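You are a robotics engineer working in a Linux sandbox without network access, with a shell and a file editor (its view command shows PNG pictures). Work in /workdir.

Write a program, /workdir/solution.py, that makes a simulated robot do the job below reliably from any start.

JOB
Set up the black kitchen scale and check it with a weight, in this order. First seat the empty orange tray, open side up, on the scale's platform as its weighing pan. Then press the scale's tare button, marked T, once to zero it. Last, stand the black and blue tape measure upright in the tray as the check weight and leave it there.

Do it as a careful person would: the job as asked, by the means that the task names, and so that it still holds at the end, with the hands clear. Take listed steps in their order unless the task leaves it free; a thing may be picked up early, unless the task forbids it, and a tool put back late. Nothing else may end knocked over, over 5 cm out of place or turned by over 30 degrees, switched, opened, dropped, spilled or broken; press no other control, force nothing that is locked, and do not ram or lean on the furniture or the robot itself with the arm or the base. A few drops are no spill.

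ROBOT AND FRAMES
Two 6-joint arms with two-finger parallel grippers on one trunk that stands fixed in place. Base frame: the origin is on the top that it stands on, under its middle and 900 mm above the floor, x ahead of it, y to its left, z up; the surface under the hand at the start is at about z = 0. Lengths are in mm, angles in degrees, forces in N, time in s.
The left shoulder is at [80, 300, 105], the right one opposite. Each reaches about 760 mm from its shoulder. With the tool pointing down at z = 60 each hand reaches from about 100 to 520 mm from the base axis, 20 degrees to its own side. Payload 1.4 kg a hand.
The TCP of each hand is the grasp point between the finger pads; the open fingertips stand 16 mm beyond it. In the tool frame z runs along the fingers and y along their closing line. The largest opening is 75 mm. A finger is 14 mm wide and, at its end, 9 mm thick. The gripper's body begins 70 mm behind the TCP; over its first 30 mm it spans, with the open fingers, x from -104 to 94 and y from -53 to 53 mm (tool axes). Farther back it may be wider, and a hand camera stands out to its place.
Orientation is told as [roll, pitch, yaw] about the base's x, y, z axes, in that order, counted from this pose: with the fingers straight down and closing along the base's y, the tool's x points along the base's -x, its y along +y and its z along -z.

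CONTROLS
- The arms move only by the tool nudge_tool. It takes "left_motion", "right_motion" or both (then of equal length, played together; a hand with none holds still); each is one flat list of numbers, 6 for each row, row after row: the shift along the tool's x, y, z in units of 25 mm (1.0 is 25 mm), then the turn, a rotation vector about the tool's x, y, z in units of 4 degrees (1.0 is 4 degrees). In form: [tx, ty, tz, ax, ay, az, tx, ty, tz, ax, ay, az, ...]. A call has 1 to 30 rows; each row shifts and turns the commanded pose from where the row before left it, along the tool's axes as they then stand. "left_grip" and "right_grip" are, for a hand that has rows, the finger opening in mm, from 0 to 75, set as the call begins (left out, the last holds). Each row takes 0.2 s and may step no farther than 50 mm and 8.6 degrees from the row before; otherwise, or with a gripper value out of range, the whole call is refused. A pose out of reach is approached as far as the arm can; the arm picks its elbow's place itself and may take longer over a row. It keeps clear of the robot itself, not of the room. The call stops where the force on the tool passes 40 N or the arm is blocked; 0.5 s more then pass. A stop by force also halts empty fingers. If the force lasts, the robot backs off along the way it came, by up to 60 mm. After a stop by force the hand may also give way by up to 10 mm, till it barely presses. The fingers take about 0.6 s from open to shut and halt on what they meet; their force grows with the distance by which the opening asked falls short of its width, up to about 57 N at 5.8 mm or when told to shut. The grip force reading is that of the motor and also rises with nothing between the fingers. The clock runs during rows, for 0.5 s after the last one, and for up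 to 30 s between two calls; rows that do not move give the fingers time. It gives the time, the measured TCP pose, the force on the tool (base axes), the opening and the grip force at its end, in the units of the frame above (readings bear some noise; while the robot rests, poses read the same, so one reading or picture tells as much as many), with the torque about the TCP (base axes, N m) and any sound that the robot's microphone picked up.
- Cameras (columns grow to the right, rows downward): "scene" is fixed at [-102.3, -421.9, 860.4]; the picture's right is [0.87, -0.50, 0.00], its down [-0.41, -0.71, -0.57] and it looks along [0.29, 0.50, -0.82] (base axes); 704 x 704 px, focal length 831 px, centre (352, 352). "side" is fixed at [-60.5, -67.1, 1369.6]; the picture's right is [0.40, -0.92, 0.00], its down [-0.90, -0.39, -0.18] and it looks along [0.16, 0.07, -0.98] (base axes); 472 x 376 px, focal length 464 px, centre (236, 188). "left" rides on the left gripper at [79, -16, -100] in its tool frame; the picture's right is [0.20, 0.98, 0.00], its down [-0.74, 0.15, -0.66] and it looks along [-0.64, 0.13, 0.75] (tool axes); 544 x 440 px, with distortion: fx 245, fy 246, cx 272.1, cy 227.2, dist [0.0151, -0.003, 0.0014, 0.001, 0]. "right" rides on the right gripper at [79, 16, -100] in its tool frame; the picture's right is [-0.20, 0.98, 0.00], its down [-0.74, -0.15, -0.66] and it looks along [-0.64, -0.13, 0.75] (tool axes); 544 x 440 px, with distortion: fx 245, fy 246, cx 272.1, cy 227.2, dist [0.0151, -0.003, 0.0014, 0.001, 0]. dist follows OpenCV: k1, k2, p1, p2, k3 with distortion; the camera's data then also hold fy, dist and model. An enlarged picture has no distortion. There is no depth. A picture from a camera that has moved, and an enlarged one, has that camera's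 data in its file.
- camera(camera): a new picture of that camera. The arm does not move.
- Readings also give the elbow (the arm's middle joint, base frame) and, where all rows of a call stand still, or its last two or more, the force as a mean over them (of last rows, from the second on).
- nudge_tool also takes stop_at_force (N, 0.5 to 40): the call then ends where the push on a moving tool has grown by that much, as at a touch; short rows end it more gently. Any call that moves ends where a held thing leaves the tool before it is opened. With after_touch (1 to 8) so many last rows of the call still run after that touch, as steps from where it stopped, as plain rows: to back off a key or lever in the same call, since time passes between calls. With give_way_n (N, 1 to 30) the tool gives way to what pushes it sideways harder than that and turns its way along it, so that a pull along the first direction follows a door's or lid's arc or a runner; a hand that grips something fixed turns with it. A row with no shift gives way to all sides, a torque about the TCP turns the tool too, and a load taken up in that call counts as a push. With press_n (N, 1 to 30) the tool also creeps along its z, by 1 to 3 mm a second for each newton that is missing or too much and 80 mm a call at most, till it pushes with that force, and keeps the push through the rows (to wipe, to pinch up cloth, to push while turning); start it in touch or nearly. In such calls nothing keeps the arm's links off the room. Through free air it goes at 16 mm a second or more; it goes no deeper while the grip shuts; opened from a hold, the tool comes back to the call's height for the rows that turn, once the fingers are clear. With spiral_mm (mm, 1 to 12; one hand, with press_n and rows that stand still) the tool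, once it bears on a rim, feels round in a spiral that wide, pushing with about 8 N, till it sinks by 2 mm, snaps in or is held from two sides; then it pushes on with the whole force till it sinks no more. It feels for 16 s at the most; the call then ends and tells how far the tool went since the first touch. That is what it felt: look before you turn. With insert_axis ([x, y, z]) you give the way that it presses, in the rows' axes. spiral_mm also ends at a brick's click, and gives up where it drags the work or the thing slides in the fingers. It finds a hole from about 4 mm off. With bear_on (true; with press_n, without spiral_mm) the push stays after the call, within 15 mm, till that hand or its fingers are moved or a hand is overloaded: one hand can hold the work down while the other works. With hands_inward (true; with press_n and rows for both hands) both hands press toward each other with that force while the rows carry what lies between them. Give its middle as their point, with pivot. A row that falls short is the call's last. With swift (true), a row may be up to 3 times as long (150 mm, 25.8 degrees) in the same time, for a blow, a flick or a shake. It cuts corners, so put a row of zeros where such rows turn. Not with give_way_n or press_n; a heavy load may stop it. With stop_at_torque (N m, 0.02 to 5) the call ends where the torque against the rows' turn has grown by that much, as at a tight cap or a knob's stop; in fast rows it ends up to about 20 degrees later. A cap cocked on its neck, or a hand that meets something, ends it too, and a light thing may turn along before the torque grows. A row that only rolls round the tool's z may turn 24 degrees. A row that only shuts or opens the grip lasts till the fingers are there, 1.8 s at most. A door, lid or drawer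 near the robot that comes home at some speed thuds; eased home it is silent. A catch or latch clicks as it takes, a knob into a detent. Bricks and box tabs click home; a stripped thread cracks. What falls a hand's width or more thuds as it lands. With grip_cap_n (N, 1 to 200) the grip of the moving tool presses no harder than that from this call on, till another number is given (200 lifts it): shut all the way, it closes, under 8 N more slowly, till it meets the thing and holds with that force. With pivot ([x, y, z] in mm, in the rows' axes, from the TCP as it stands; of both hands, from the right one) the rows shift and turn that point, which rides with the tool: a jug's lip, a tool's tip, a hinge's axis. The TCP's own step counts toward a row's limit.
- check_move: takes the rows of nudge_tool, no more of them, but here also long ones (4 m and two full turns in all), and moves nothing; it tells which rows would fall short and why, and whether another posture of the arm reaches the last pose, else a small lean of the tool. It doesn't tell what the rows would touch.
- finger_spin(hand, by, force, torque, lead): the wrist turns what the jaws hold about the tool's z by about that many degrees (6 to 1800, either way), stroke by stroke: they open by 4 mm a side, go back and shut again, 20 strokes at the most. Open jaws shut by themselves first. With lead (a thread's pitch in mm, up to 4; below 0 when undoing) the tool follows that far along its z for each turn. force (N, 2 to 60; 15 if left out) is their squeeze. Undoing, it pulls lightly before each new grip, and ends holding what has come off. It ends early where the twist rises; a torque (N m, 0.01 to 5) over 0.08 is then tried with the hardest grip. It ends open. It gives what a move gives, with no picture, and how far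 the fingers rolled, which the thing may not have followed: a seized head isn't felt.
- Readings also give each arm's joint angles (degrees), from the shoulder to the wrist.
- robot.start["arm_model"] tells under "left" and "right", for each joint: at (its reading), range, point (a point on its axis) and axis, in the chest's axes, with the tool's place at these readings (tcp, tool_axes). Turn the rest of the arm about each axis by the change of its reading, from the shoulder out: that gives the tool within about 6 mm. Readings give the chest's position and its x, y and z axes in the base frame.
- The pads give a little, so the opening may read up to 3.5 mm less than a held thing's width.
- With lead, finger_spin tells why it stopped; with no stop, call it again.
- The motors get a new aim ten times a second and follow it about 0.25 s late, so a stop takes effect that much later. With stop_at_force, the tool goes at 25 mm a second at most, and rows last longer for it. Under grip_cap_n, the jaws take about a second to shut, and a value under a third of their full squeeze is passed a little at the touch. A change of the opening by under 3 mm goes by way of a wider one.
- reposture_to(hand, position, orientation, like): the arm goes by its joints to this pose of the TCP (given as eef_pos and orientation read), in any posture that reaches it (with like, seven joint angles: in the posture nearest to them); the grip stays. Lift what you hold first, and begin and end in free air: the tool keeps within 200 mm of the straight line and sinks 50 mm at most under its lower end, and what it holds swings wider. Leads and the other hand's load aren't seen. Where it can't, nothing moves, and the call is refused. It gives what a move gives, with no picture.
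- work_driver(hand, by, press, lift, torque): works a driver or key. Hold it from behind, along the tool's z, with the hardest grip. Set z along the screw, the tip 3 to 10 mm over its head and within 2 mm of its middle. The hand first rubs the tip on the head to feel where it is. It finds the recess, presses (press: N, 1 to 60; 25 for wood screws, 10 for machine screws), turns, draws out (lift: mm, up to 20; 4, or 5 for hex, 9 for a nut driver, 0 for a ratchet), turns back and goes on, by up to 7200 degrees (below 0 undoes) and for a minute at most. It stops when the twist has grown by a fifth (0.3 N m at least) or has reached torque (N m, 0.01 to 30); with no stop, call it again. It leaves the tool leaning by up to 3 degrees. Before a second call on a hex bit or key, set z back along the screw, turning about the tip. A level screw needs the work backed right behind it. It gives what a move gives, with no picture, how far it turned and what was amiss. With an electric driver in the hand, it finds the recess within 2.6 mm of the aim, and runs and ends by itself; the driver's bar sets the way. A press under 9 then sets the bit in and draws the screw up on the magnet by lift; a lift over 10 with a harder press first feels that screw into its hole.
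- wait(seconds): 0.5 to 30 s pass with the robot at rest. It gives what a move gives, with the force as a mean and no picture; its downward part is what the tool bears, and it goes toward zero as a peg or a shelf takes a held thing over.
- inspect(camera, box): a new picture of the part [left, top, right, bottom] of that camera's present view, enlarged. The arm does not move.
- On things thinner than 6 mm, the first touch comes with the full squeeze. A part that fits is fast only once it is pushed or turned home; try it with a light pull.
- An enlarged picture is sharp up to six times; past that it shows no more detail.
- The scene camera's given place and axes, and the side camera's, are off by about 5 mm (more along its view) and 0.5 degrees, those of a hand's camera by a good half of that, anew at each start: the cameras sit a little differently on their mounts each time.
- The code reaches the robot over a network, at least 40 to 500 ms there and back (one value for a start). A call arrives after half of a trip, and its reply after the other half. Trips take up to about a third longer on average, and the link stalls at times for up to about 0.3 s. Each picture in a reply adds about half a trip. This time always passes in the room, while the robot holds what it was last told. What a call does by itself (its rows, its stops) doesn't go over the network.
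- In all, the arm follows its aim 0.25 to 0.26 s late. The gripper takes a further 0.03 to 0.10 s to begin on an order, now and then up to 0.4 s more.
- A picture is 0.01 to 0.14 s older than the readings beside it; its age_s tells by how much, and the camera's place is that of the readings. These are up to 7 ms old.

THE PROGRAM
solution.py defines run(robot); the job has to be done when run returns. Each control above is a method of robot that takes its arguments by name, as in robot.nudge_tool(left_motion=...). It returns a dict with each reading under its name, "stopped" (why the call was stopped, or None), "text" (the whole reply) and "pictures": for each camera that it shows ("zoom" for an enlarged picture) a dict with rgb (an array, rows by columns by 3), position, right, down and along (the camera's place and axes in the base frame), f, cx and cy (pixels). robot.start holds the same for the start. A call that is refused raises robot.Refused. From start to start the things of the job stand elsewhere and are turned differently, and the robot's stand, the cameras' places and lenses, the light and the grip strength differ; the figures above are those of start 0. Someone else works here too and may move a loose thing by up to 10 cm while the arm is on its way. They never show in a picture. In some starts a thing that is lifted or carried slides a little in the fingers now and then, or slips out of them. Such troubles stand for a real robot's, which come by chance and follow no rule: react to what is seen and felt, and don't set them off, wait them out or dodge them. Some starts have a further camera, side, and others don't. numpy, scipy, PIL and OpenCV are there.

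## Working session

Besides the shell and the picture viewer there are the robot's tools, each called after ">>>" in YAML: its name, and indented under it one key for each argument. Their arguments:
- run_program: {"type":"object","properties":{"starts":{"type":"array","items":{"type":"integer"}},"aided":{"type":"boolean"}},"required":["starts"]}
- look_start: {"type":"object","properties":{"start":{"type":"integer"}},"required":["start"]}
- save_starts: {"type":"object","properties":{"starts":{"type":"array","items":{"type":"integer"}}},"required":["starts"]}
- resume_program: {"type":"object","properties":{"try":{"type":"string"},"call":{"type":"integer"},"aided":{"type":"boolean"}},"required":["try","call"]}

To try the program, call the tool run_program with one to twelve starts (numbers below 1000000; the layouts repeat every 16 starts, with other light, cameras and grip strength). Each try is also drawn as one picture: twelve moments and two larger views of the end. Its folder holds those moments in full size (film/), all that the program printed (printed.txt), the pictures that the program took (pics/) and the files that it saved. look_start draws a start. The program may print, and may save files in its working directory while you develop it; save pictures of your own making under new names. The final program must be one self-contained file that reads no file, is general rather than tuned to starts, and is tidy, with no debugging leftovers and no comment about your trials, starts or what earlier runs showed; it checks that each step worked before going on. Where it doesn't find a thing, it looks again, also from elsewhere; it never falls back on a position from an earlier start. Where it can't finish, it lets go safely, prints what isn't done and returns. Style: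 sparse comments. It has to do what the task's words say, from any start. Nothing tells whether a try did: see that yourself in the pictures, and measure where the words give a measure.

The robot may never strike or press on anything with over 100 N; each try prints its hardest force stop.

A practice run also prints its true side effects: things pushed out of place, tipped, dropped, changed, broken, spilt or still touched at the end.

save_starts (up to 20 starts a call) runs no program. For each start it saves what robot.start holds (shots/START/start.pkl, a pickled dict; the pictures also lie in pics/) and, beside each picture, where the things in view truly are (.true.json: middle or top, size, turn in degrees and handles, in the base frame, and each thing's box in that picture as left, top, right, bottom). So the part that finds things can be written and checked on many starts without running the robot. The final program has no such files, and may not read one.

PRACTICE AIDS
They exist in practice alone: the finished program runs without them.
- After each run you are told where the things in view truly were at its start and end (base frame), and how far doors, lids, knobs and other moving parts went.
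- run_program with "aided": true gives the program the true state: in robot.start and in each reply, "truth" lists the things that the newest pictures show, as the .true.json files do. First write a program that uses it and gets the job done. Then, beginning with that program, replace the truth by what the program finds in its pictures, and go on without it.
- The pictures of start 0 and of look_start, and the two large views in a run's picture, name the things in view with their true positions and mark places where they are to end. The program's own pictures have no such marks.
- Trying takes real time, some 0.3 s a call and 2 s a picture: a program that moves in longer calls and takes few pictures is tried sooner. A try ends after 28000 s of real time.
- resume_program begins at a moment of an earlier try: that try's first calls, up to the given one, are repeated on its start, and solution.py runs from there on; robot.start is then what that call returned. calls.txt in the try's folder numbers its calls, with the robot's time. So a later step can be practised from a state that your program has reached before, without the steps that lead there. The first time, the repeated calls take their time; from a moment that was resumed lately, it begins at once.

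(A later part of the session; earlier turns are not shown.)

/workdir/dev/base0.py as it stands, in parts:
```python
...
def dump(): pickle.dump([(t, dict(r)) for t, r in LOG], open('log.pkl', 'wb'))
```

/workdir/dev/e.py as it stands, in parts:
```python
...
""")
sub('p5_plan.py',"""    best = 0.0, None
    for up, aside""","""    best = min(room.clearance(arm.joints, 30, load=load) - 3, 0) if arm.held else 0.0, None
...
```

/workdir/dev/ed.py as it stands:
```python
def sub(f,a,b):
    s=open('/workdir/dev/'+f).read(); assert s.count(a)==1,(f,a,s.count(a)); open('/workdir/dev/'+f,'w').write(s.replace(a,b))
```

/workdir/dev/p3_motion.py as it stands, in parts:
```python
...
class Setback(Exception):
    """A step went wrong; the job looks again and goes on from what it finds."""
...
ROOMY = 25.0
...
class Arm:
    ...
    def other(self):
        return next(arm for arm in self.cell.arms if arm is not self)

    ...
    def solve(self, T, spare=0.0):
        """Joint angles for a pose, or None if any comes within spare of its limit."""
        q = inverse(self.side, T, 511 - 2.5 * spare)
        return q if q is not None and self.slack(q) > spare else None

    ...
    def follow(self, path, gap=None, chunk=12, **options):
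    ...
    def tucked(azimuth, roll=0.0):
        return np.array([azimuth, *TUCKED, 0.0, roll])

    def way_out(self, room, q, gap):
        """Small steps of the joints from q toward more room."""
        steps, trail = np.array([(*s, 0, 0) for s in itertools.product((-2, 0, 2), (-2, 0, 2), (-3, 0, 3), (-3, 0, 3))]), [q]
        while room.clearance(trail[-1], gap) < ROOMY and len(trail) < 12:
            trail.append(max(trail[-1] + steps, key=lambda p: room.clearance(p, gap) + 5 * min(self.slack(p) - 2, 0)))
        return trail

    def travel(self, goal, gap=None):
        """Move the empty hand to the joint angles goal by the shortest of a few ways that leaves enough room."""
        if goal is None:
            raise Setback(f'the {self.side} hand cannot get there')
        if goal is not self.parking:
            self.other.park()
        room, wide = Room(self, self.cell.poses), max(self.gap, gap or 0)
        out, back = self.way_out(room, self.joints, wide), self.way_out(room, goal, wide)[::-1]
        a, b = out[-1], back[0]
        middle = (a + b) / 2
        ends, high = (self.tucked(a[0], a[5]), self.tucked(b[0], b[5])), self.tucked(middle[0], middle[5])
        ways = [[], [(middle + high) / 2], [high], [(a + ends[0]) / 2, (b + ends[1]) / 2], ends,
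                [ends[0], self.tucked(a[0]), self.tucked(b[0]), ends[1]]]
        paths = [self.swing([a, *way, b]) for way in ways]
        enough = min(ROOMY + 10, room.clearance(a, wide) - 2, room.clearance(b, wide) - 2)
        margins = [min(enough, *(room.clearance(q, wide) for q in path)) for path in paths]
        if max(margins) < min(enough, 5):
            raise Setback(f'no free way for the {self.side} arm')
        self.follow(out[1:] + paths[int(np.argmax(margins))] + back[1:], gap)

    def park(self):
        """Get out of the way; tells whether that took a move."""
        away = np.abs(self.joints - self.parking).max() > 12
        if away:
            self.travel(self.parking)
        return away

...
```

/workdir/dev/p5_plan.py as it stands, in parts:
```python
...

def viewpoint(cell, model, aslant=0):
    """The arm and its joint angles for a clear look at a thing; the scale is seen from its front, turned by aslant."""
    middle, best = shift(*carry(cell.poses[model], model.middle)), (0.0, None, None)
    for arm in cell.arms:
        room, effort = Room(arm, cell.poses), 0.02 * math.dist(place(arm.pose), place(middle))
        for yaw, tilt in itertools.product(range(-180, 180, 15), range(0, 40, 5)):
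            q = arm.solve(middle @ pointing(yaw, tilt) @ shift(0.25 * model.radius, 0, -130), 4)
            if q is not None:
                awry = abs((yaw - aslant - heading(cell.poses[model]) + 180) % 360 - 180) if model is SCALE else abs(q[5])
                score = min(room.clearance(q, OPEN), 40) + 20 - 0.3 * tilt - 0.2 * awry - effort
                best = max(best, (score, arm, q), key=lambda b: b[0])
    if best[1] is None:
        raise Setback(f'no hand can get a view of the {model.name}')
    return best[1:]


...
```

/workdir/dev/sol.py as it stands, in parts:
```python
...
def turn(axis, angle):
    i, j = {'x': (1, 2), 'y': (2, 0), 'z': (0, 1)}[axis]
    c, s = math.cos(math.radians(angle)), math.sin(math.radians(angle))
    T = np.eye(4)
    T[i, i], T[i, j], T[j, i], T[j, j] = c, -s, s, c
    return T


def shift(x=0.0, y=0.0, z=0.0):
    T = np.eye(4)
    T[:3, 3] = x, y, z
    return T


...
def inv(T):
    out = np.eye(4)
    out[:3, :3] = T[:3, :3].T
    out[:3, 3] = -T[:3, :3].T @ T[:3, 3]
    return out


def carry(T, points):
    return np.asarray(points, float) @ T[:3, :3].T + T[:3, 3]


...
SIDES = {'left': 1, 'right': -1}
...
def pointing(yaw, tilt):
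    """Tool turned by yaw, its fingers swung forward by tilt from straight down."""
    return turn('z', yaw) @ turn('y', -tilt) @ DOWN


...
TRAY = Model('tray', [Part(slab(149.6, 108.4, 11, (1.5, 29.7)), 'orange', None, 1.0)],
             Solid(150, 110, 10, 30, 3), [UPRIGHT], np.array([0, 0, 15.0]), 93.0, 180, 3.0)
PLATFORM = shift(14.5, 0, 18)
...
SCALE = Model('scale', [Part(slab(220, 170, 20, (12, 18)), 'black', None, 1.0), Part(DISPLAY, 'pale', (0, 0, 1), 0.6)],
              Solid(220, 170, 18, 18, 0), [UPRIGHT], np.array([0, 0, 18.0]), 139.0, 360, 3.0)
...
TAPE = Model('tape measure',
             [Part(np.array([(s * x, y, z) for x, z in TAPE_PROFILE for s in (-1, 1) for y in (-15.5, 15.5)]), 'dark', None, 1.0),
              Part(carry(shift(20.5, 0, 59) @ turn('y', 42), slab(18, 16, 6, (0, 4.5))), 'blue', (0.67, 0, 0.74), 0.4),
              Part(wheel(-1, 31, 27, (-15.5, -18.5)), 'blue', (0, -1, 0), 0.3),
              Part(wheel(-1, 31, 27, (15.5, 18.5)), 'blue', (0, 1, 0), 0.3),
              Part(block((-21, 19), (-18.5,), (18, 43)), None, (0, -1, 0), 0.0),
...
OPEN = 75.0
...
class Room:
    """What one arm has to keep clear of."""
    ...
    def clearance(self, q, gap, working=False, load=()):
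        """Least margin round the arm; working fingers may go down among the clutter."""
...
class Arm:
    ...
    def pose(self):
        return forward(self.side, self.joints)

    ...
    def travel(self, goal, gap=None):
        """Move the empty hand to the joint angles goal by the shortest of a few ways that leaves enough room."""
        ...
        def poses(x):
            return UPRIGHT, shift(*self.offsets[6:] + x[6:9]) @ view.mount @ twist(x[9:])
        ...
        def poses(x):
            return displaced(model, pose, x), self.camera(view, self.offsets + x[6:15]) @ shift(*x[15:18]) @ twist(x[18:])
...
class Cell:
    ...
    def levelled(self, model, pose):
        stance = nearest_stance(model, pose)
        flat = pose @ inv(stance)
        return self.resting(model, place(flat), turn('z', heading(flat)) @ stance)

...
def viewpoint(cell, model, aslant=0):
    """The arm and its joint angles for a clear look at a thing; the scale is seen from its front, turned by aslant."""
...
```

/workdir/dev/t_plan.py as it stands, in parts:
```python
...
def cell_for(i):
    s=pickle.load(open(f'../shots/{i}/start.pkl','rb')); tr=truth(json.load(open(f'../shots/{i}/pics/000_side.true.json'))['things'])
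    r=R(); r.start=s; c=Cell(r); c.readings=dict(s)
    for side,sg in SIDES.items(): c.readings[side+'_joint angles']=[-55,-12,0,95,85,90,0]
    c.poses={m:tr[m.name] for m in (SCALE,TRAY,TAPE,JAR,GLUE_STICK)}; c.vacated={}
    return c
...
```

```bash
cd /workdir/dev; cat p4_cell.py; cat hook.py; cat exp3.py; cat t_r2.py; cat t_plan.py
```

```text
# ---------------------------------------------------------------- finding the things

NEIGHBOURS = (JAR, GLUE_STICK)

# Scatter of a believed pose, along and about the base's axes.
EXACT = 0.5, 0.5, 0.5, 0.3, 0.3, 0.3
CLOSE = 2.5, 2.5, 0.5, 0.4, 0.4, 2
ROUGH = 3.5, 3.5, 0.5, 0.4, 0.4, 1.5
UNKNOWN = 25, 25, 0.5, 0.4, 0.4, 15
ASKEW = 25, 25, 10, 10, 10, 15


class Cell:
    """The robot with its cameras, and what it knows of the bench."""

    def __init__(self, robot):
        self.robot, self.readings = robot, robot.start
        self.arms = [Arm(self, side) for side in SIDES]
        self.cameras = [name for name in ('scene', 'side') if name in robot.start['pictures']]
        self.aims, self.poses, self.spreads, self.vacated = {}, {}, {}, {}
        self.failed_grips, self.askew, self.dropped = [], set(), set()
        self.pressed, self.clicked, self.tared, self.looked_back = False, False, False, False

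    def call(self, control, **arguments):
        try:
            reply = getattr(self.robot, control)(**arguments)
        except self.robot.Refused as refusal:
            raise Setback(f'{control} was refused: {refusal}') from None
        if 'time_s' in reply:
            self.readings = reply
        return reply

    def fixed_view(self, camera, box=None, tone=None):
        """A picture of a fixed camera, whose place is corrected by where it shows the mast."""
        if box is None:
            picture = self.call('camera', camera=camera)['pictures'][camera]
        else:
            picture = self.call('inspect', camera=camera, box=box)['pictures']['zoom']
        view, robot = View(picture, tone), MAST_POLE + [p for arm in self.arms for p in arm.pieces(arm.joints)]
        if box is None and camera not in self.aims:
            clear = view.behind(robot, 4)
            ring = fit_fixed(clear, RING, match(clear, RING, UPRIGHT, 26, [0])[1])
            note('ring', camera, RING, 0, ring, clear)
            if convincing(RING, ring):
                self.aims[camera] = shift(*-place(ring.pose))
        view.pose = self.aims.get(camera, UPRIGHT) @ view.pose
        return view.behind(robot, 4)

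    def among_others(self, view, model):
        others = {SCALE: (TRAY, TAPE, JAR, RING), TRAY: (TAPE, JAR, RING), TAPE: (JAR, RING), RING: (TAPE,)}.get(model, ())
        poses = {RING: UPRIGHT, **self.poses, **{arm.held: arm.load for arm in self.arms if arm.held}}
        return view.behind([p for m in others if m in poses for p in moved(poses[m], body(m))], 3)

    def covers(self, base, spot, margin=0.0):
        if base not in self.poses:
            return False
        x, y, _ = carry(inv(self.poses[base]), (spot[0], spot[1], 0))
        return abs(x) < base.solid.length / 2 + margin and abs(y) < base.solid.width / 2 + margin

    def resting(self, model, spot, stance):
        """The thing in that stance on whatever lies under the spot."""
        bases = {TRAY: {SCALE: SCALE.solid.height}, TAPE: {SCALE: SCALE.solid.height, TRAY: TRAY_FLOOR}}.get(model, {})
        return shift(spot[0], spot[1], sum(top for base, top in bases.items() if self.covers(base, spot))) @ stance

    def levelled(self, model, pose):
        stance = nearest_stance(model, pose)
        flat = pose @ inv(stance)
        return self.resting(model, place(flat), turn('z', heading(flat)) @ stance)

    def candidates(self, view, model, spots, reach):
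        found = [match(view, model, self.resting(model, spot, stance), reach, range(0, model.symmetry, 12))
                 for spot in spots for stance in model.stances]
        return [self.levelled(model, pose) for score, pose in sorted(found, key=lambda f: -f[0])[:3] if score > 0.25]

    def spot(self, camera, view, model):
        """Look for a thing in a fixed camera's picture, and make sure of it in an enlarged one."""
        whole = self.among_others(view, model)
        for pose in self.candidates(whole, model, likely_spots(whole, model, 6), 45):
            box = view.box(carry(pose, model.middle), model.radius + 45)
            if box:
                close = self.among_others(self.fixed_view(camera, box, view.tone), model)
                score, pose = match(close, model, pose, 15, range(0, model.symmetry, 6))
                found = fit_fixed(close, model, pose)
                note('fixed', camera, model, score, found, close)
                if score > 0.55 and convincing(model, found):
                    self.poses[model], self.spreads[model] = found.pose, ROUGH
                    return True
        return False

    def survey(self, models):
        """Find things with the fixed cameras; gives those that they don't show."""
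        missing = list(models)
        for camera in self.cameras:
            if missing:
                view = self.fixed_view(camera)
                missing = [model for model in missing if not self.spot(camera, view, model)]
        return missing

    def accept(self, arm, view, model, found):
        if model not in self.askew and model not in NEIGHBOURS:
            arm.learn(view, found)
        self.poses[model], self.spreads[model] = found.pose, CLOSE

    def track(self, arm, view, model):
        """Measure a thing in a hand's picture near where it was last seen; one that has fallen may rest askew."""
        close, known, spread = self.among_others(view, model), self.poses[model], ASKEW
        if model not in self.askew:
            known, spread = self.levelled(model, known), self.spreads[model]
        start = match(close, model, known, 60, range(-12, 13, 4) if model.symmetry > 1 else [0])[1]
        found = max((arm.measure(close, model, known, spread, s) for s in (known, start)), key=strength)
        if found.surprise > 25 and model not in self.askew:
            found = arm.measure(close, model, self.levelled(model, found.pose), UNKNOWN, found.pose)
        note('hand', arm.side, model, found.surprise, found, close)
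        if convincing(model, found, apart(found.pose, known)[0] < 25) and found.surprise < 25:
            self.accept(arm, view, model, found)
            return True
        return False

    def search(self, arm, view, model, spots, reach):
        """Look for a thing in a hand's picture in any stance, also resting askew on something."""
        close = self.among_others(view, model)
        starts = self.candidates(close, model, spots, reach)
        for spread in [UNKNOWN] * (model not in self.askew) + [ASKEW] * (model in (TRAY, TAPE)):
            fits = [arm.measure(close, model, start, spread, start) for start in starts]
            for found in sorted(fits, key=lambda f: -strength(f)):
                note('search', arm.side, model, found.surprise, found, close)
                if convincing(model, found) and found.surprise < 25:
                    if spread is ASKEW:
                        self.askew.add(model)
                    self.accept(arm, view, model, found)
                    return True
        return False

    def take_bearing(self, arm, view):
        """Learn the arm's offsets from the mast's ring."""
        close = self.among_others(view, RING)
        found = max((arm.measure(close, RING, UPRIGHT, EXACT, s) for s in (UPRIGHT, match(close, RING, UPRIGHT, 30, [0])[1])), key=strength)
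        note('bearing', arm.side, RING, found.surprise, found, close)
        if convincing(RING, found) and found.surprise < 25:
            arm.learn(view, found)

    def look(self, arm, *models):
        view = arm.view()
        if math.hypot(*place(arm.pose)) < 260:
            self.take_bearing(arm, view)
        for model in models:
            if not self.track(arm, view, model) and not self.search(arm, view, model, [place(self.poses[model])], 120):
                del self.poses[model]
                raise Setback(f'the {model.name} is not where it was')
        for neighbour in NEIGHBOURS:
            if neighbour not in self.poses:
                self.search(arm, view, neighbour, [s for s in likely_spots(view, neighbour, 3) if not self.covers(TRAY, s, 25)], 45)
            elif math.dist(place(self.poses[neighbour]), place(arm.pose)) < 260:
                self.track(arm, view, neighbour)
        return view

    def find(self, *models):
        """Locate whatever is not known: from the fixed cameras, then with the arms out of the way, then from the hands."""
        missing = self.survey(m for m in models if m not in self.poses)
        if missing and any([arm.park() for arm in self.arms]):
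            missing = self.survey(missing)
        for azimuth, arm in itertools.product((-10, -60, -95, 55, 110), self.arms):
            if missing:
                arm.travel(arm.tucked(azimuth * SIDES[arm.side]), OPEN)
                view = arm.view()
                seen = [model for model in missing if self.search(arm, view, model, likely_spots(view, model), 45)]
                self.spreads.update(dict.fromkeys(seen, UNKNOWN))
                missing = self.survey(model for model in missing if model not in seen)
        if missing:
            raise Setback(f'the {missing[0].name} was not found')

import pickle, traceback, time as _time
_LOG, _TXT = [], []
np.set_printoptions(precision=1, suppress=True, linewidth=220)
_STATE = {'truth': {}, 't': 0.0}
def _fmt(a):
    if isinstance(a, Model): return a.name
    if isinstance(a, Fit):
        t = _STATE['truth'].get(_STATE.get('m')); e = ''
        return f'sup {a.support:.2f} len {a.length:.0f}/{a.marks:.0f} at {place(a.pose)} yaw {heading(a.pose):.1f} lean {lean(a.pose):.1f}'
    if isinstance(a, Plan): return f'hold {place(a.hold.pose)} yaw {heading(a.hold.pose @ DOWN):.0f} tilt {np.degrees(np.arcsin(-a.hold.pose[2, 0])):.0f} gap {a.hold.gap} seat {place(a.seat.pose)} {heading(a.seat.pose):.0f} {lean(a.seat.pose):.0f}'
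    if isinstance(a, (float, np.floating)): return f'{a:.2f}'
    return str(a)
def note(*args):
    line = f'[{len(_LOG)}] ' + ' '.join(_fmt(a) for a in args if not isinstance(a, View) and a is not None)
    _TXT.append(line)
    if isinstance(args[-1], View):
        v, m, f = args[-1], args[2], args[4]
        im = v.rgb[:, :, ::-1].copy()
        cs, _ = cv2.findContours((v.depth < 1e4).astype(np.uint8), cv2.RETR_LIST, cv2.CHAIN_APPROX_NONE); cv2.drawContours(im, cs, -1, (255, 0, 255), 1)
        if f is not None:
            for p in m.parts:
                uv, _ = v.project(carry(f.pose, p.points), getattr(f, 'camera', None))
                cv2.polylines(im, [np.round((uv[hull(uv)] - .5) * 8).astype(np.int32)], True, (0, 255, 0), 1, cv2.LINE_AA, 3)
        cv2.imwrite(f'fit_{len(_LOG):03d}_{len(_TXT):03d}_{args[0]}_{m.name[:4]}.jpg', im)
class _Robot:
    def __init__(s, robot):
        s._r, s.start, s.Refused = robot, robot.start, robot.Refused
        _LOG.append(('start', {}, dict(robot.start)))
    def __getattr__(s, name):
        def f(**k):
            r = getattr(s._r, name)(**k)
            _LOG.append((name, k, dict(r)))
            extra = [f'{a}: {b}' for a, b in r.items() if any(w in a for w in ('reach', 'sound', 'hear', 'short'))]
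            if r.get('stopped') or extra: _TXT.append(f'[{len(_LOG)}] ! {r.get("stopped")} {extra}')
            if 'truth' in r and r.get('pictures'):
                th = r['truth']['things'] if isinstance(r['truth'], dict) else r['truth']
                _TXT.append(f'[{len(_LOG)}]    true ' + ' '.join(f"{o['name'][-7:]} {o.get('centre', o.get('top'))} {o.get('yaw')} {o.get('tilt', '')}" for o in th if o['name'] in ('printed tray', 'tape measure', 'kitchen scale pan')).replace('.0', ''))
            return r
        return f
_run = run
def run(robot):
    try:
        _run(_Robot(robot))
    except Exception:
        _TXT.append(traceback.format_exc()); print(traceback.format_exc()[-600:])
    finally:
        pickle.dump(_LOG, open('log.pkl', 'wb')); open('notes.txt', 'w').write('\n'.join(_TXT) + '\n')
_nudge = Arm.nudge
_EXP = {'n': 0}
def _dropper(self, rows, gap=None, **options):
    if self.held is TAPE and _EXP['n'] >= 0:
        _EXP['n'] += 1
        if _EXP['n'] == 2 + int(self.cell.robot.start['pictures']['scene']['rgb'].sum()) % 4:
            _EXP['n'] = -1
            rows = np.array(rows)
            note('DROP', place(self.load))
            self.cell.call('nudge_tool', **{f'{self.side}_motion': [float(v) for v in np.ravel(rows[:4])], f'{self.side}_grip': 75.0 if self.gap > 60 else 45.0})
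            return _nudge(self, np.zeros((3, 6)), 0)
    return _nudge(self, rows, gap, **options)
Arm.nudge = _dropper
from t_plan import *
base=cell_for(5); P0=dict(base.poses)
def trial(o,x,y,yaw):
    c=cell_for(5); c.poses={m:shift(*o)@p for m,p in P0.items()}
    c.vacated[TRAY]=c.poses[TRAY]; c.poses[TRAY]=c.poses[SCALE]@PLATFORM@turn('z',-90)
    c.poses[TAPE]=shift(x,y)@turn('z',yaw); return c
if __name__=='__main__':
    c=trial((-50,50),-62,-82,57)
    m=TAPE
    for angles in (0,),TIPS:
        ps=list(itertools.islice(plans(c,m,c.poses[m],seats(m)+stopovers(c,m),angles),30)); print(len(ps))
        for p in ps[:30:5]: print(show(p))
    for arm in c.arms:
        room=Room(arm,c.poses,m); r=sorted(((room_to_pick(arm,room,c.poses[m],h),i) for i,h in enumerate(holds(m,c.poses[m]))),reverse=True)[:3]; print(arm.side,r)
import sol,sys
from vis import *
sol.note=lambda *a:None
class R:
    pass
def cell_for(i):
    s=pickle.load(open(f'../shots/{i}/start.pkl','rb')); tr=truth(json.load(open(f'../shots/{i}/pics/000_side.true.json'))['things'])
    r=R(); r.start=s; c=Cell(r); c.readings=dict(s)
    for side,sg in SIDES.items(): c.readings[side+'_joint angles']=[-55,-12,0,95,85,90,0]
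    c.poses={m:tr[m.name] for m in (SCALE,TRAY,TAPE,JAR,GLUE_STICK)}; c.vacated={}
    return c
def show(a): return f'{a.arm.side} {a.score:.0f} {a.room:.0f} hold {place(a.hold.pose)} yaw {heading(a.hold.pose @ DOWN):.0f} tilt {np.degrees(np.arcsin(-a.hold.pose[2, 0])):.0f} seat {place(a.seat.pose)} {heading(a.seat.pose):.0f} {lean(a.seat.pose):.0f}'
if __name__=='__main__':
  for i in range(16):
    c=cell_for(i); line=f'{i}'; t0=time.time()
    for m in (TRAY,TAPE):
        try: p=choose(c,m,seats(m)+stopovers(c,m)); line+=' | '+show(p); c.vacated[m]=c.poses[m]; c.poses[m]=goal(c,p.seat)
        except Setback as e: line+=' | FAIL'
    a,q=viewpoint(c,SCALE); b,T=press_pose(c); line+=f' | view {a.side[0]} {heading(forward(a.side,q)@DOWN):.0f} {180-lean(forward(a.side,q)):.0f} press {b.side[0]} {heading(T@DOWN):.0f} {180-lean(T):.0f}'
    print(line,f'{time.time()-t0:.1f}s')
```

```bash
cd /workdir/dev; cat p1_geom.py; ls ../runs/027_start310 ../runs/027_start310/film ../runs/027_start310/pics | head -100; cat build.py
```

```text
"""Seat the tray on the kitchen scale, tare it, and stand the tape measure in the tray.

Lengths are in mm and angles in degrees; a pose is a 4x4 matrix in the base frame.
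"""
import copy
import itertools
import math
from collections import Counter, namedtuple
from contextlib import suppress

import cv2
import numpy as np
from scipy import ndimage
from scipy.linalg import block_diag
from scipy.spatial.distance import cdist
from scipy.spatial.transform import Rotation

# ---------------------------------------------------------------- geometry


def turn(axis, angle):
    i, j = {'x': (1, 2), 'y': (2, 0), 'z': (0, 1)}[axis]
    c, s = math.cos(math.radians(angle)), math.sin(math.radians(angle))
    T = np.eye(4)
    T[i, i], T[i, j], T[j, i], T[j, j] = c, -s, s, c
    return T


def shift(x=0.0, y=0.0, z=0.0):
    T = np.eye(4)
    T[:3, 3] = x, y, z
    return T


def twist(rotvec):
    T = np.eye(4)
    T[:3, :3] = cv2.Rodrigues(np.radians(np.asarray(rotvec, float)))[0]
    return T


def inv(T):
    out = np.eye(4)
    out[:3, :3] = T[:3, :3].T
    out[:3, 3] = -T[:3, :3].T @ T[:3, 3]
    return out


def carry(T, points):
    return np.asarray(points, float) @ T[:3, :3].T + T[:3, 3]


def place(T):
    return T[:3, 3]


def heading(T):
    return math.degrees(math.atan2(T[1, 0], T[0, 0]))


def lean(T):
    return math.degrees(math.acos(np.clip(T[2, 2], -1, 1)))


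def rotvec(A, B):
    return Rotation.from_matrix(A[:3, :3].T @ B[:3, :3]).as_rotvec(degrees=True)


def apart(A, B):
    return np.linalg.norm(place(A) - place(B)), np.linalg.norm(rotvec(A, B))


def blend(A, B, s):
    T = A @ twist(rotvec(A, B) * s)
    T[:3, 3] = place(A) + (place(B) - place(A)) * s
    return T


def block(xs, ys, zs):
    return np.array(list(itertools.product(xs, ys, zs)), float)


def slab(length, width, radius, zs):
    """Corner points of a rounded rectangle at the heights zs."""
    return np.array([(sx * (length / 2 - radius + radius * math.cos(a)), sy * (width / 2 - radius + radius * math.sin(a)), z)
                     for sx in (-1, 1) for sy in (-1, 1) for a in np.linspace(0, math.pi / 2, 6) for z in zs])


def wheel(x, z, radius, ys):
    return np.array([(x + radius * math.cos(a), y, z + radius * math.sin(a))
                     for a in np.arange(0, 2 * math.pi, math.pi / 12) for y in ys])


def strut(a, b, spacing=14.0):
    return np.linspace(a, b, 2 + int(math.dist(a, b) / spacing))


# ---------------------------------------------------------------- the robot

DOWN = np.diag([-1.0, 1.0, -1.0, 1.0])
SIDES = {'left': 1, 'right': -1}
UPPER_ARM, FOREARM, WRIST = 264.0, (245.0, 0.0, 60.0), 74.0
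TOOL = shift(44.0, 0.0, 166.3)
JOINT_LOW = np.array([-148.0, -88.0, 2.0, -88.0, -88.0, -118.0])
JOINT_HIGH = np.array([148.0, 118.0, 175.0, 88.0, 88.0, 118.0])
FINGERTIP = 16.0


def pointing(yaw, tilt):
    """Tool turned by yaw, its fingers swung forward by tilt from straight down."""
    return turn('z', yaw) @ turn('y', -tilt) @ DOWN


def foot(side):
    return np.array([60.0, 300.0 * SIDES[side], 0.0])


def links(side, q):
    """Frames of the shoulder, elbow, wrist pitch joint, wrist centre and tool."""
    shoulder = shift(*foot(side)) @ turn('z', q[0]) @ shift(20, 0, 105) @ turn('y', q[1])
    elbow = shoulder @ shift(z=UPPER_ARM) @ turn('y', q[2] - 90)
    pitch = elbow @ shift(*FOREARM) @ turn('y', q[3] - 90)
    wrist = pitch @ shift(z=-WRIST)
    return shoulder, elbow, pitch, wrist, wrist @ turn('x', q[4]) @ turn('z', q[5]) @ DOWN @ TOOL


def forward(side, q):
    return links(side, q)[-1]


def inverse(side, T, stretch=508.0):
    """Joint angles for a tool pose, or None if the wrist would be farther out than stretch."""
    x, y, z = place(T @ inv(TOOL)) - foot(side)
    azimuth = math.degrees(math.atan2(y, x))
    R = turn('z', -azimuth) @ T @ DOWN
    pitch = math.atan2(R[0, 2], R[2, 2])
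    r, h = math.hypot(x, y) - 20 + WRIST * math.sin(pitch), z - 105 + WRIST * math.cos(pitch)
    d, fore = math.hypot(r, h), math.hypot(*FOREARM)
    if not 60 < d < stretch:
        return None
    lift = math.atan2(r, h) - math.acos((UPPER_ARM ** 2 + d * d - fore ** 2) / (2 * UPPER_ARM * d))
    bend = math.pi + math.atan2(FOREARM[2], FOREARM[0]) - math.acos((UPPER_ARM ** 2 + fore ** 2 - d * d) / (2 * UPPER_ARM * fore))
    rest = lift, bend, pitch + math.pi - lift - bend, -math.asin(np.clip(R[1, 2], -1, 1)), math.atan2(R[1, 0], R[1, 1])
    return np.array([azimuth, *np.degrees(rest)])


# A piece is the convex hull of its points, grown by its radius.
Piece = namedtuple('Piece', 'points radius')


def finger_pieces(gap):
    pieces = []
    for s in (-1, 1):
        inner, tip, root = s * gap / 2, s * (gap / 2 + 6), s * (gap / 2 + 24)
        edges = [((7, tip, 16), (7, root, -62)), ((-7, tip, 16), (-55, root, -52)),
                 ((7, inner, 16), (7, inner, -62)), ((-7, inner, 16), (-52, inner, -40))]
        pieces.append(Piece(np.vstack([strut(a, b) for a, b in edges]), 0.0))
    return pieces


def palm_pieces(side, gap):
    s = -SIDES[side]
    return [Piece(block((-104, -78, -52), (s * (gap / 2 - 20), s * (gap / 2 + 24)), (-54, -72)), 0.0),
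            Piece(block((-96, -72, -48, -24, 2), (-50, -25, 0, 25, 50), (-70, -95)), 0.0),
            Piece(strut((-44, 0, -115), (-44, 0, -180)), 31.0)]


def camera_pieces(side):
    y = -16 * SIDES[side]
    return [Piece(np.array([[82.0, y, -103.0]]), 19.0), Piece(strut((70, y, -108), (0, y, -128)), 8.0)]


def link_pieces(side, q):
    shoulder, elbow, pitch, wrist, _ = links(side, q)
    return [Piece(strut(foot(side) + (0, 0, 30), place(shoulder), 30), 46.0),
            Piece(strut(place(shoulder), place(elbow), 30), 40.0),
            Piece(carry(elbow, strut((0, 0, 0), (40, 0, 55), 30)), 50.0),
            Piece(carry(elbow, strut((40, 0, 60), FOREARM, 30)), 38.0),
            Piece(np.vstack([strut(place(pitch), place(wrist), 30), carry(wrist, strut((30, 0, 0), (70, 0, 0), 30))]), 40.0)]


def moved(T, pieces):
    return [Piece(carry(T, p.points), p.radius) for p in pieces]


def spheres(pieces):
    return np.vstack([p.points for p in pieces]), np.concatenate([np.full(len(p.points), p.radius) for p in pieces])


# A solid is an upright box with rounded edges; with a wall it is a hollow one.
Solid = namedtuple('Solid', 'length width radius height wall')


def distance(solid, pose, points):
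    x, y, z = carry(inv(pose), points).T
    a, b = np.abs(x) - solid.length / 2 + solid.radius, np.abs(y) - solid.width / 2 + solid.radius
    level = np.hypot(np.maximum(a, 0), np.maximum(b, 0)) + np.minimum(np.maximum(a, b), 0) - solid.radius
    if solid.wall:
        level = np.abs(level + solid.wall / 2) - solid.wall / 2
    upright = np.abs(z - solid.height / 2) - solid.height / 2
    return np.hypot(np.maximum(level, 0), np.maximum(upright, 0)) + np.minimum(np.maximum(level, upright), 0)


def post(radius, height):
    return Solid(2 * radius, 2 * radius, radius, height, 0)


MAST_FOOT = [post(51, 40), post(44, 56), post(34, 96)]
MAST_POLE = [Piece(strut((3, 0, 95), (-140, 0, 510), 20), 21.0), Piece(strut((-140, 0, 510), (-150, 0, 620), 20), 24.0)]
../runs/027_start310:
calls.txt
film
film.png
pics
printed.txt
solution.py

../runs/027_start310/film:
00_0s.png
01_8s.png
02_14s.png
03_39s.png
04_52s.png
05_67s.png
06_73s.png
07_87s.png
08_101s.png
09_120s.png
10_128s.png
11_139s.png

../runs/027_start310/pics:
000_left.json
000_left.png
000_right.json
000_right.png
000_scene.json
000_scene.png
000_side.json
000_side.png
004_scene.json
004_scene.png
005_zoom.json
005_zoom.png
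006_zoom.json
006_zoom.png
007_zoom.json
007_zoom.png
008_zoom.json
008_zoom.png
009_zoom.json
009_zoom.png
011_zoom.json
011_zoom.png
012_zoom.json
012_zoom.png
013_zoom.json
013_zoom.png
015_side.json
015_side.png
016_zoom.json
016_zoom.png
017_zoom.json
017_zoom.png
019_zoom.json
019_zoom.png
023_left.json
023_left.png
026_left.json
026_left.png
029_left.json
029_left.png
034_left.json
034_left.png
039_left.json
039_left.png
051_left.json
051_left.png
053_left.json
053_left.png
056_left.json
056_left.png
061_left.json
061_left.png
062_zoom.json
062_zoom.png
065_left.json
065_left.png
068_left.json
068_left.png
import sys,glob,re
src='\n'.join(open(p).read() for p in sorted(glob.glob('/workdir/dev/p[0-9]_*.py')))
open('/workdir/dev/sol.py','w').write(src)
if len(sys.argv)==1: src=re.sub(r'(?m)^ *note\(.*\n','',src)
for extra in sys.argv[1:]: src+='\n'+open('/workdir/dev/'+extra).read()
open('/workdir/solution.py','w').write(src)
```

```bash
cd /workdir/dev; mkdir -p old/v027; cp p*.py old/v027/; python3 build.py hook.py; cat brief.sh
```

```text
#!/bin/bash
# brief.sh RUN [regex]: key notes of every start of a run
for d in /workdir/runs/$1*; do echo "== $(basename $d)"; grep -E "${2:-gripped|set down|SETB|plan|seat |pressed|digits|! [^N]|reach|thud|Trace|Error}" $d/notes.txt | grep -v ' true ' | sed -e 's/the tray is not seated on the platform/A/; s/the scale is not zeroed/B/; s/the tape measure does not stand in the tray/C/; s/; the commanded.*//; s/tape measure/tape/; s/; it went on.*//; s/  */ /g' | cut -c1-150; done
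```

>>> run_program:
  starts: [310]

```text
start 310: the program ran to its end; ended at 177 s after 79 calls; force stops 0; side effects: none; picture: runs/028_start310/film.png
truly, at the start (base frame, mm): printed tray middle [240.0, 109.0, 15.0], turned 0.0 degrees; kitchen scale pan top [498.0, 70.0, 18.0], turned -90.0 degrees; kitchen scale tare button middle [394.0, 15.0, 19.0], slid to -0.0 (shut 0.0, open 2.0); tape measure middle [71.0, -109.0, 33.0], turned -177.0 degrees; dryer heat dial middle [432.0, 300.0, 57.0], turned to 0.0 degrees (shut 0.0, open 180.0); failed print middle [370.0, 303.0, 9.0], turned -90.0 degrees; printed knob middle [350.0, -175.0, 13.0], turned 132.0 degrees; printed block middle [450.0, -250.0, 18.0], turned -90.0 degrees; printed cup middle [450.0, -150.0, 38.0], turned -90.0 degrees; dryer start button middle [435.0, 430.0, 53.0], slid to -0.0 (shut 0.0, open 2.0); scorched coaster middle [350.0, 215.0, 3.0], turned -82.0 degrees; printed cube middle [270.0, -185.0, 10.0], turned 95.0 degrees; glass cleaner bottle middle [480.0, -370.0, 112.0], turned 110.0 degrees; lid middle [460.0, -50.0, 94.0], turned -90.0 degrees; glue stick cap middle [230.0, 230.0, 79.0], turned -90.0 degrees; cleaning cloth middle [298.0, -322.0, 1.0]
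truly, at the end (base frame, mm): printed tray middle [497.0, 74.0, 33.0], turned -90.0 degrees; kitchen scale pan top [498.0, 70.0, 18.0], turned -90.0 degrees; kitchen scale tare button middle [394.0, 15.0, 19.0], slid to -0.0 (shut 0.0, open 2.0); tape measure middle [498.0, 77.0, 55.0], turned 166.0 degrees; pair of laser goggles middle [299.0, 414.0, 25.0], turned -86.0 degrees; plywood coaster middle [225.0, 530.0, 3.0], turned -87.0 degrees; engraver mains cord middle [322.0, 611.0, 21.0]; clip lever middle [201.0, 287.0, 10.0], turned to -0.0 degrees (shut 0.0, open 35.0); binder clip middle [201.0, 284.0, 5.0], turned 10.0 degrees; glue stick cap middle [230.0, 230.0, 79.0], turned -90.0 degrees; cleaning cloth middle [298.0, -322.0, 1.0]; clip lever middle [387.0, 499.0, 10.0], turned to -0.0 degrees (shut 0.0, open 35.0); glue stick middle [230.0, 230.0, 39.0], turned -90.0 degrees; glass cleaner bottle trigger middle [490.0, -399.0, 180.0], turned to -0.0 degrees (shut 0.0, open 20.0); failed print middle [370.0, 303.0, 9.0], turned -90.0 degrees; dryer heat dial middle [432.0, 300.0, 57.0], turned to 0.0 degrees (shut 0.0, open 180.0)
truly, parts that move: kitchen scale tare button slides from 0 (shut) to 2 (open) mm: -0 at the start, -0 to -0 on the way, -0 at the end; dryer heat dial turns from 0 (shut) to 180 (open) degrees: 0 at the start, 0 to 0 on the way, 0 at the end; dryer start button slides from 0 (shut) to 2 (open) mm: -0 at the start, -0 to -0 on the way, -0 at the end; glass cleaner bottle trigger turns from 0 (shut) to 20 (open) degrees: -0 at the start, -0 to -0 on the way, -0 at the end; clip lever turns from 0 (shut) to 35 (open) degrees: -0 at the start, -0 to -0 on the way, -0 at the end; clip lever turns from 0 (shut) to 35 (open) degrees: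 -0 at the start, -0 to -0 on the way, -0 at the end; clip lever turns from 0 (shut) to 35 (open) degrees: -0 at the start, -0 to -0 on the way, -0 at the end; dryer lid turns from 0 (shut) to 100 (open) degrees: -0 at the start, -0 to -0 on the way, -0 at the end
Done.
```

```bash
cd /workdir/dev; cat > ../solution.py <<'E'
import pickle
def run(robot):
    pickle.dump(dict(robot.start), open('state.pkl','wb'))
    print(robot.start['text'][:900])
E
cat ../runs/028_start310/notes.txt | tail -42 | cut -c1-190
```

```text
[24] hand left glue stick 0.36 sup 0.84 len 85/0 at [232.2 234.3   0. ] yaw -5.5 lean 0.0
[26] gripped 2.00 [ -1.1 -53.1  31.4]
[28] held left tray [ 1.1  1.4  2.7 -0.9 -0.6  0. ] gap 2.0 sup 0.95 len 336/0 at [244.9 110.8  55.1] yaw -0.0 lean 1.0
[32] held left tray [-0.8 -0.9  0.8 -0.8  1.6  0.2] gap 2.0 sup 1.00 len 359/0 at [495.8  69.1  58.4] yaw -90.0 lean 1.5
[32] hand left scale 0.90 sup 0.78 len 198/102 at [482.8  67.8   0. ] yaw 0.5 lean 0.1
[36] set down [1.7 0.6 5.6] [2.9, -1.9, 5.9]
[41] hand left scale 0.28 sup 0.97 len 457/172 at [483.1  68.   -0. ] yaw 0.2 lean 0.0
[41] hand left tray 0.47 sup 0.93 len 343/0 at [498.9  71.7  18.1] yaw -89.4 lean 0.1
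[41] hand left jar 1.85 sup 0.89 len 169/0 at [463.3 -53.4  -0.1] yaw 3.9 lean 0.0
[41] state ['the scale is not zeroed', 'the tape measure does not stand in the tray'] [1.4 3.7 0.1]
[43] hand left scale 0.26 sup 0.89 len 390/152 at [483.1  68.3   0. ] yaw 0.0 lean 0.1
[43] hand left tray 0.29 sup 0.97 len 236/0 at [499.4  72.2  18. ] yaw -89.5 lean 0.1
[43] hand left jar 1.48 sup 0.57 len 83/0 at [464.4 -53.    0. ] yaw 3.9 lean 0.2
[45] hand left scale 0.17 sup 0.93 len 438/152 at [483.1  68.2  -0. ] yaw -0.1 lean 0.0
[45] hand left tray 0.32 sup 0.96 len 227/0 at [499.5  72.7  18. ] yaw -89.6 lean 0.1
[45] hand left jar 1.51 sup 0.86 len 125/0 at [465.3 -52.9   0. ] yaw 3.9 lean 0.2
[46] above [-0.7  0.3 -0.2]
[47] ! None ['heard: click']
[47] pressed True [394.1  13.   64.4] ['a touch in row 9; it went on from row 12']
[50] hand left scale 0.72 sup 0.92 len 362/176 at [482.9  67.9  -0. ] yaw -0.4 lean 0.1
[50] hand left tray 0.90 sup 0.92 len 374/0 at [498.9  72.2  18.1] yaw -89.7 lean 0.1
[50] hand left jar 2.16 sup 0.84 len 164/0 at [465.6 -53.5  -0.1] yaw 3.8 lean 0.0
[51] digits [1]
[51] state ['the tape measure does not stand in the tray'] [1.5 4.4 0.1]
[51] plan left tape measure 32.00 23.00 hold [ 0.  0. 42.] yaw 0 tilt 25 gap 68.0 seat [0. 0. 3.] 75 0
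[53] bearing left ring 1.82 sup 1.00 len 88/0 at [0. 0. 0.] yaw -0.0 lean 0.0
[53] hand left tape measure 7.57 sup 0.81 len 189/0 at [  71.7 -105.6    0.1] yaw -3.6 lean 0.2
[56] bearing left ring 3.24 sup 1.00 len 75/0 at [0.1 0.1 0.1] yaw 0.0 lean 0.0
[56] hand left tape measure 1.64 sup 0.85 len 209/0 at [  71.7 -104.7    0. ] yaw -2.1 lean 0.1
[58] gripped 31.50 [ 1.2  1.  43. ]
[64] hand left tray 1.73 sup 1.00 len 257/0 at [499.3  72.   18. ] yaw -90.1 lean 0.0
[67] set down [1.  0.6 5.7] [5.1, -2.0, 1.1]
[71] hand left scale 2.19 sup 0.97 len 412/176 at [483.8  68.1  -0.1] yaw -1.2 lean 0.1
[71] hand left tray 0.68 sup 0.95 len 318/0 at [499.4  71.8  18.1] yaw -90.5 lean 0.2
[71] hand left tape measure 1.65 sup 0.76 len 167/0 at [507.4  78.   20.9] yaw -3.2 lean 0.1
[71] hand left jar 1.72 sup 0.93 len 177/0 at [465.9 -54.2  -0.1] yaw 3.7 lean 0.0
[71] state [] [1.1 4.  0.1]
[75] fixed scene tape measure 0.36 sup 0.30 len 3/40 at [ 172.6 -811.4   -0. ] yaw 128.6 lean 0.0
[76] fixed scene tape measure 0.45 sup 0.00 len 0/0 at [ 405.5 -894.     0. ] yaw -78.0 lean 0.0
[77] fixed scene tape measure 0.41 sup 0.35 len 47/65 at [ 650.1 -495.    -0. ] yaw -85.5 lean 0.0
[79] fixed side tray 0.89 sup 1.00 len 480/0 at [497.5  73.5  18. ] yaw -89.7 lean 0.0
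[80] fixed side tape measure 0.88 sup 0.99 len 187/58 at [500.4  77.3  21. ] yaw 166.8 lean 0.1
```

>>> resume_program:
  try: "027_start310"
  call: 59

```text
start 310: the program ran to its end; ended at 125 s after 0 calls; force stops 0; side effects: none; picture: runs/029_start310/film.png
truly, at the start (base frame, mm): printed tray middle [240.0, 109.0, 15.0], turned 0.0 degrees; kitchen scale pan top [498.0, 70.0, 18.0], turned -90.0 degrees; kitchen scale tare button middle [394.0, 15.0, 19.0], slid to -0.0 (shut 0.0, open 2.0); tape measure middle [71.0, -109.0, 33.0], turned -177.0 degrees; dryer heat dial middle [432.0, 300.0, 57.0], turned to 0.0 degrees (shut 0.0, open 180.0); failed print middle [370.0, 303.0, 9.0], turned -90.0 degrees; printed knob middle [350.0, -175.0, 13.0], turned 132.0 degrees; printed block middle [450.0, -250.0, 18.0], turned -90.0 degrees; printed cup middle [450.0, -150.0, 38.0], turned -90.0 degrees; dryer start button middle [435.0, 430.0, 53.0], slid to -0.0 (shut 0.0, open 2.0); scorched coaster middle [350.0, 215.0, 3.0], turned -82.0 degrees; printed cube middle [270.0, -185.0, 10.0], turned 95.0 degrees; glass cleaner bottle middle [480.0, -370.0, 112.0], turned 110.0 degrees; lid middle [460.0, -50.0, 94.0], turned -90.0 degrees; glue stick cap middle [230.0, 230.0, 79.0], turned -90.0 degrees; cleaning cloth middle [298.0, -322.0, 1.0]
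truly, at the end (base frame, mm): printed tray middle [499.0, 73.0, 33.0], turned -90.0 degrees; kitchen scale pan top [498.0, 70.0, 18.0], turned -90.0 degrees; kitchen scale tare button middle [394.0, 15.0, 19.0], slid to -0.0 (shut 0.0, open 2.0); tape measure middle [71.0, -113.0, 33.0], turned -180.0 degrees; printed bracket middle [220.0, -45.0, 20.0], turned -16.0 degrees; printed cube middle [210.0, -185.0, 10.0], turned 58.0 degrees; sanding block middle [240.0, -120.0, 15.0], turned -10.0 degrees; printed gear middle [220.0, 25.0, 4.0], turned -90.0 degrees; printed cube middle [270.0, -185.0, 10.0], turned 95.0 degrees; printed bracket middle [325.0, -65.0, 20.0], turned 21.0 degrees; printed gear middle [295.0, 10.0, 4.0], turned -53.0 degrees; cleaning cloth middle [298.0, -322.0, 1.0]; printed knob middle [350.0, -175.0, 13.0], turned 132.0 degrees; glass cleaner bottle trigger middle [490.0, -399.0, 180.0], turned to -0.0 degrees (shut 0.0, open 20.0); glass cleaner bottle middle [480.0, -370.0, 112.0], turned 110.0 degrees; glue stick cap middle [230.0, 230.0, 79.0], turned -90.0 degrees
truly, parts that move: kitchen scale tare button slides from 0 (shut) to 2 (open) mm: -0 at the start, -0 to -0 on the way, -0 at the end; dryer heat dial turns from 0 (shut) to 180 (open) degrees: 0 at the start, 0 to 0 on the way, 0 at the end; dryer start button slides from 0 (shut) to 2 (open) mm: -0 at the start, -0 to -0 on the way, -0 at the end; glass cleaner bottle trigger turns from 0 (shut) to 20 (open) degrees: -0 at the start, -0 to -0 on the way, -0 at the end; clip lever turns from 0 (shut) to 35 (open) degrees: -0 at the start, -0 to -0 on the way, -0 at the end; clip lever turns from 0 (shut) to 35 (open) degrees: -0 at the start, -0 to -0 on the way,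 -0 at the end; clip lever turns from 0 (shut) to 35 (open) degrees: -0 at the start, -0 to -0 on the way, -0 at the end; dryer lid turns from 0 (shut) to 100 (open) degrees: -0 at the start, -0 to -0 on the way, -0 at the end
time_s: 124.9
left_eef_pos: [73.7, -102.0, 130.7]
left_orientation: [-1.1, -23.8, 1.1]
left_contact_force: [1.4, 5.7, -2.4]
left_ft_torque: [-0.02, 0.0, -0.04]
left_finger_gap: 74.8
left_gripper_force: 0.0
left_joint angles: [91.9, 29.6, 0.0, 65.0, 85.5, 113.8, 92.7]
left_elbow: [55.8, 146.5, 335.0]
right_eef_pos: [176.9, -470.0, 209.9]
right_orientation: [-0.2, -12.0, -55.2]
right_contact_force: [0.7, 0.5, 0.1]
right_ft_torque: [-0.02, -0.01, 0.0]
right_finger_gap: 75.1
right_gripper_force: 0.0
right_joint angles: [-55.3, -12.2, 0.0, 94.8, 85.4, 90.2, -0.2]
right_elbow: [37.9, -269.7, 362.5]
left joints allow a turn about the tool's z of: [20.0, -20.0]
chest position: [-0.1, 0.0, 105.0]
chest axes: [[1.0, 0.0, 0.0], [0.0, 1.0, 0.0], [0.0, 0.0, 1.0]]
```

```bash
cd /workdir/dev; python3 build.py hook.py; cat > t_310.py <<'E'
from t_plan import *
def state(dx=0,dy=0,offs=None):
    c=cell_for(6)
    c.vacated[TRAY]=c.poses[TRAY]; c.poses[TRAY]=c.poses[SCALE]@PLATFORM@turn('z',-90)
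    c.vacated[TAPE]=c.poses[TAPE]
    c.readings['left_joint angles']=[91.9, 29.6, 0.0, 65.0, 85.5, 113.8, 92.7]
    c.readings['left_finger_gap']=74.8
    c.poses[TAPE]=shift(71+dx,-109+dy)@turn('z',-3)
    if offs is not None: c.arms[0].offsets[:6]=offs
    return c
if __name__=='__main__':
  rng=np.random.default_rng(0)
  for k in range(14):
    offs=rng.normal(size=6)*[1,1,1,2,2,2]*(k>0)
    c=state(offs=offs)
    c.poses[TAPE]=c.levelled(TAPE, c.arms[0].pose@shift(z=50)@inv(shift(z=42)@pointing(0,25)))
    a,q=viewpoint(c,TAPE)
    room=Room(a,c.poses)
    a.follow=lambda *x,**k:None
    try: a.travel(q,OPEN); r='ok'
    except Setback as e: r=str(e)
    print(offs,a.side,q,round(room.clearance(a.joints,75),1),round(room.clearance(q,75),1),r)
E
python3 t_310.py
```

```text
[ 0. -0.  0.  0. -0.  0.] left [-85.1  23.5  67.7  78.9  -0.9  -4.8] 30.1 45.5 no free way for the left arm
[ 1.3  0.9 -0.7 -2.5 -1.2  0.1] left [-84.5  19.3  74.4  71.3  -1.4  -5.4] 25.3 45.8 no free way for the left arm
[-2.3 -0.2 -1.2 -1.5 -1.1 -0.6] left [-88.4  18.6  75.5  71.   -0.4  -1.6] 25.2 43.5 no free way for the left arm
[ 0.4  1.  -0.1  2.7 -1.3  0.7] left [-85.3  19.3  73.4  77.3  -0.8  -4.6] 33.5 50.1 no free way for the left arm
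[ 0.9  0.1 -0.7 -1.8 -0.9  0.4] left [-84.6  18.8  75.2  71.1  -1.4  -5.2] 24.9 45.8 no free way for the left arm
[-1.  -0.2 -0.2  1.1  0.4  0.7] left [-85.8  22.4  69.3  78.4  -0.7  -4.2] 31.5 46.5 no free way for the left arm
[-0.7 -0.1  0.8  3.  -2.5  3. ] left [-87.2  18.6  74.4  77.   -0.5  -2.8] 38.0 40.9 no free way for the left arm
[ 1.3  0.8  0.3 -0.6  2.9  3.9] left [-82.6  25.4  64.8  79.8   1.3   7.5] 29.9 51.2 no free way for the left arm
[ 1.8  1.3  0.4 -2.4 -0.   1.3] left [-83.4  26.7  63.   80.4  -1.1  -6.5] 26.6 43.7 no free way for the left arm
[-1.3  0.4  0.4  1.4 -2.4 -1.3] left [-87.9  20.   72.5  77.5  -0.4  -2.1] 35.0 41.4 no free way for the left arm
[-0.4 -1.2  1.7 -1.   0.7 -0.5] left [-85.1  22.9  68.5  78.6  -0.9  -4.9] 33.1 47.3 no free way for the left arm
[ 1.6  1.3  0.6 -4.4  0.1  1.4] left [-83.3  20.7  72.5  71.8  -1.7  -6.5] 24.0 52.0 no free way for the left arm
[ 1.  -0.6  1.8 -2.6 -1.3  1.9] left [-85.   25.6  64.6  79.8  -0.9  -4.9] 31.5 39.0 no free way for the left arm
[ 0.   2.   0.2 -1.3 -0.8 -2.2] left [-85.6  23.8  67.3  79.   -0.8  -4.4] 26.3 42.6 no free way for the left arm
```

```bash
cd /workdir/dev; cat > e1.py <<'E'
from ed import sub
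sub('p3_motion.py', '''    def travel(self, goal, gap=None):
        """Move the empty hand to the joint angles goal by the shortest of a few ways that leaves enough room."""
        if goal is None:
            raise Setback(f'the {self.side} hand cannot get there')
        if goal is not self.parking:
            self.other.park()
        room, wide = Room(self, self.cell.poses), max(self.gap, gap or 0)
        out, back = self.way_out(room, self.joints, wide), self.way_out(room, goal, wide)[::-1]
''', '''    def way(self, room, start, goal, gap):
        """The shortest of a few paths between two sets of joint angles that leaves enough room, or None."""
        out, back = self.way_out(room, start, gap), self.way_out(room, goal, gap)[::-1]
''')
sub('p3_motion.py', '''        enough = min(ROOMY + 10, room.clearance(a, wide) - 2, room.clearance(b, wide) - 2)
        margins = [min(enough, *(room.clearance(q, wide) for q in path)) for path in paths]
        if max(margins) < min(enough, 5):
            raise Setback(f'no free way for the {self.side} arm')
        self.follow(out[1:] + paths[int(np.argmax(margins))] + back[1:], gap)
''', '''        enough = min(ROOMY + 10, room.clearance(a, gap) - 2, room.clearance(b, gap) - 2)
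        margins = [min(enough, *(room.clearance(q, gap) for q in path)) for path in paths]
        return out[1:] + paths[int(np.argmax(margins))] + back[1:] if max(margins) >= min(enough, 5) else None

    def route(self, goal, gap=None):
        """A path for the empty hand to the joint angles goal, if need be with a stop in the open, or None."""
        room, wide = Room(self, self.cell.poses), max(self.gap, gap or 0)
        for via in [], [self.tucked(-35.0 * SIDES[self.side])], [self.parking]:
            stops = [self.joints, *via, goal]
            legs = [self.way(room, a, b, wide) for a, b in zip(stops, stops[1:])]
            if all(legs):
                return sum(legs, [])
        return None

    def travel(self, goal, gap=None):
        if goal is not self.parking:
            self.other.park()
        path = None if goal is None else self.route(goal, gap)
        if path is None:
            raise Setback(f'no free way for the {self.side} arm')
        self.follow(path, gap)
''')
sub('p5_plan.py', '''def viewpoint(cell, model, aslant=0):
    """The arm and its joint angles for a clear look at a thing; the scale is seen from its front, turned by aslant."""
    middle, best = shift(*carry(cell.poses[model], model.middle)), (0.0, None, None)
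''', '''def best_in_reach(stations, gap):
    """The best station that its arm finds a way to; of stations much alike, only one is tried."""
    tried = []
    for station in sorted((s for s in stations if s.score > 0), key=lambda s: -s.score):
        if len(tried) < 8 and not any(s.arm is station.arm and np.abs(s.joints - station.joints).max() < 25 for s in tried):
            if station.arm.route(station.joints, gap):
                return station
            tried.append(station)
    return None


def viewpoint(cell, model, aslant=0):
    """A station for a clear look at a thing; the scale is seen from its front, turned by aslant."""
    middle, stations = shift(*carry(cell.poses[model], model.middle)), []
''')
sub('p5_plan.py', '''            q = arm.solve(middle @ pointing(yaw, tilt) @ shift(0.25 * model.radius, 0, -130), 4)
            if q is not None:
''', '''            pose = pointing(yaw, tilt) @ shift(0.25 * model.radius, 0, -130)
            q = arm.solve(middle @ pose, 4)
            if q is not None:
''')
E
echo; grep -n "viewpoint\|press_pose\|\.travel(" p*.py
```

```text
p3_motion.py:228:            self.travel(self.parking)
p4_cell.py:165:                arm.travel(arm.tucked(azimuth * SIDES[arm.side]), OPEN)
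p5_plan.py:161:def viewpoint(cell, model, aslant=0):
p5_plan.py:177:def press_pose(cell):
p6_job.py:14:        arm.travel(arm.solve(ease(arm, Room(arm, cell.poses, model), planned @ hold.entry, hold.gap)[1]), hold.gap)
p6_job.py:110:    arm, joints = viewpoint(cell, models[0], aslant)
p6_job.py:112:        arm.travel(joints, OPEN)
p6_job.py:121:    arm, touch = press_pose(cell)
p6_job.py:122:    arm.travel(arm.solve(cell.poses[SCALE] @ touch @ shift(z=-50)), 0)
```

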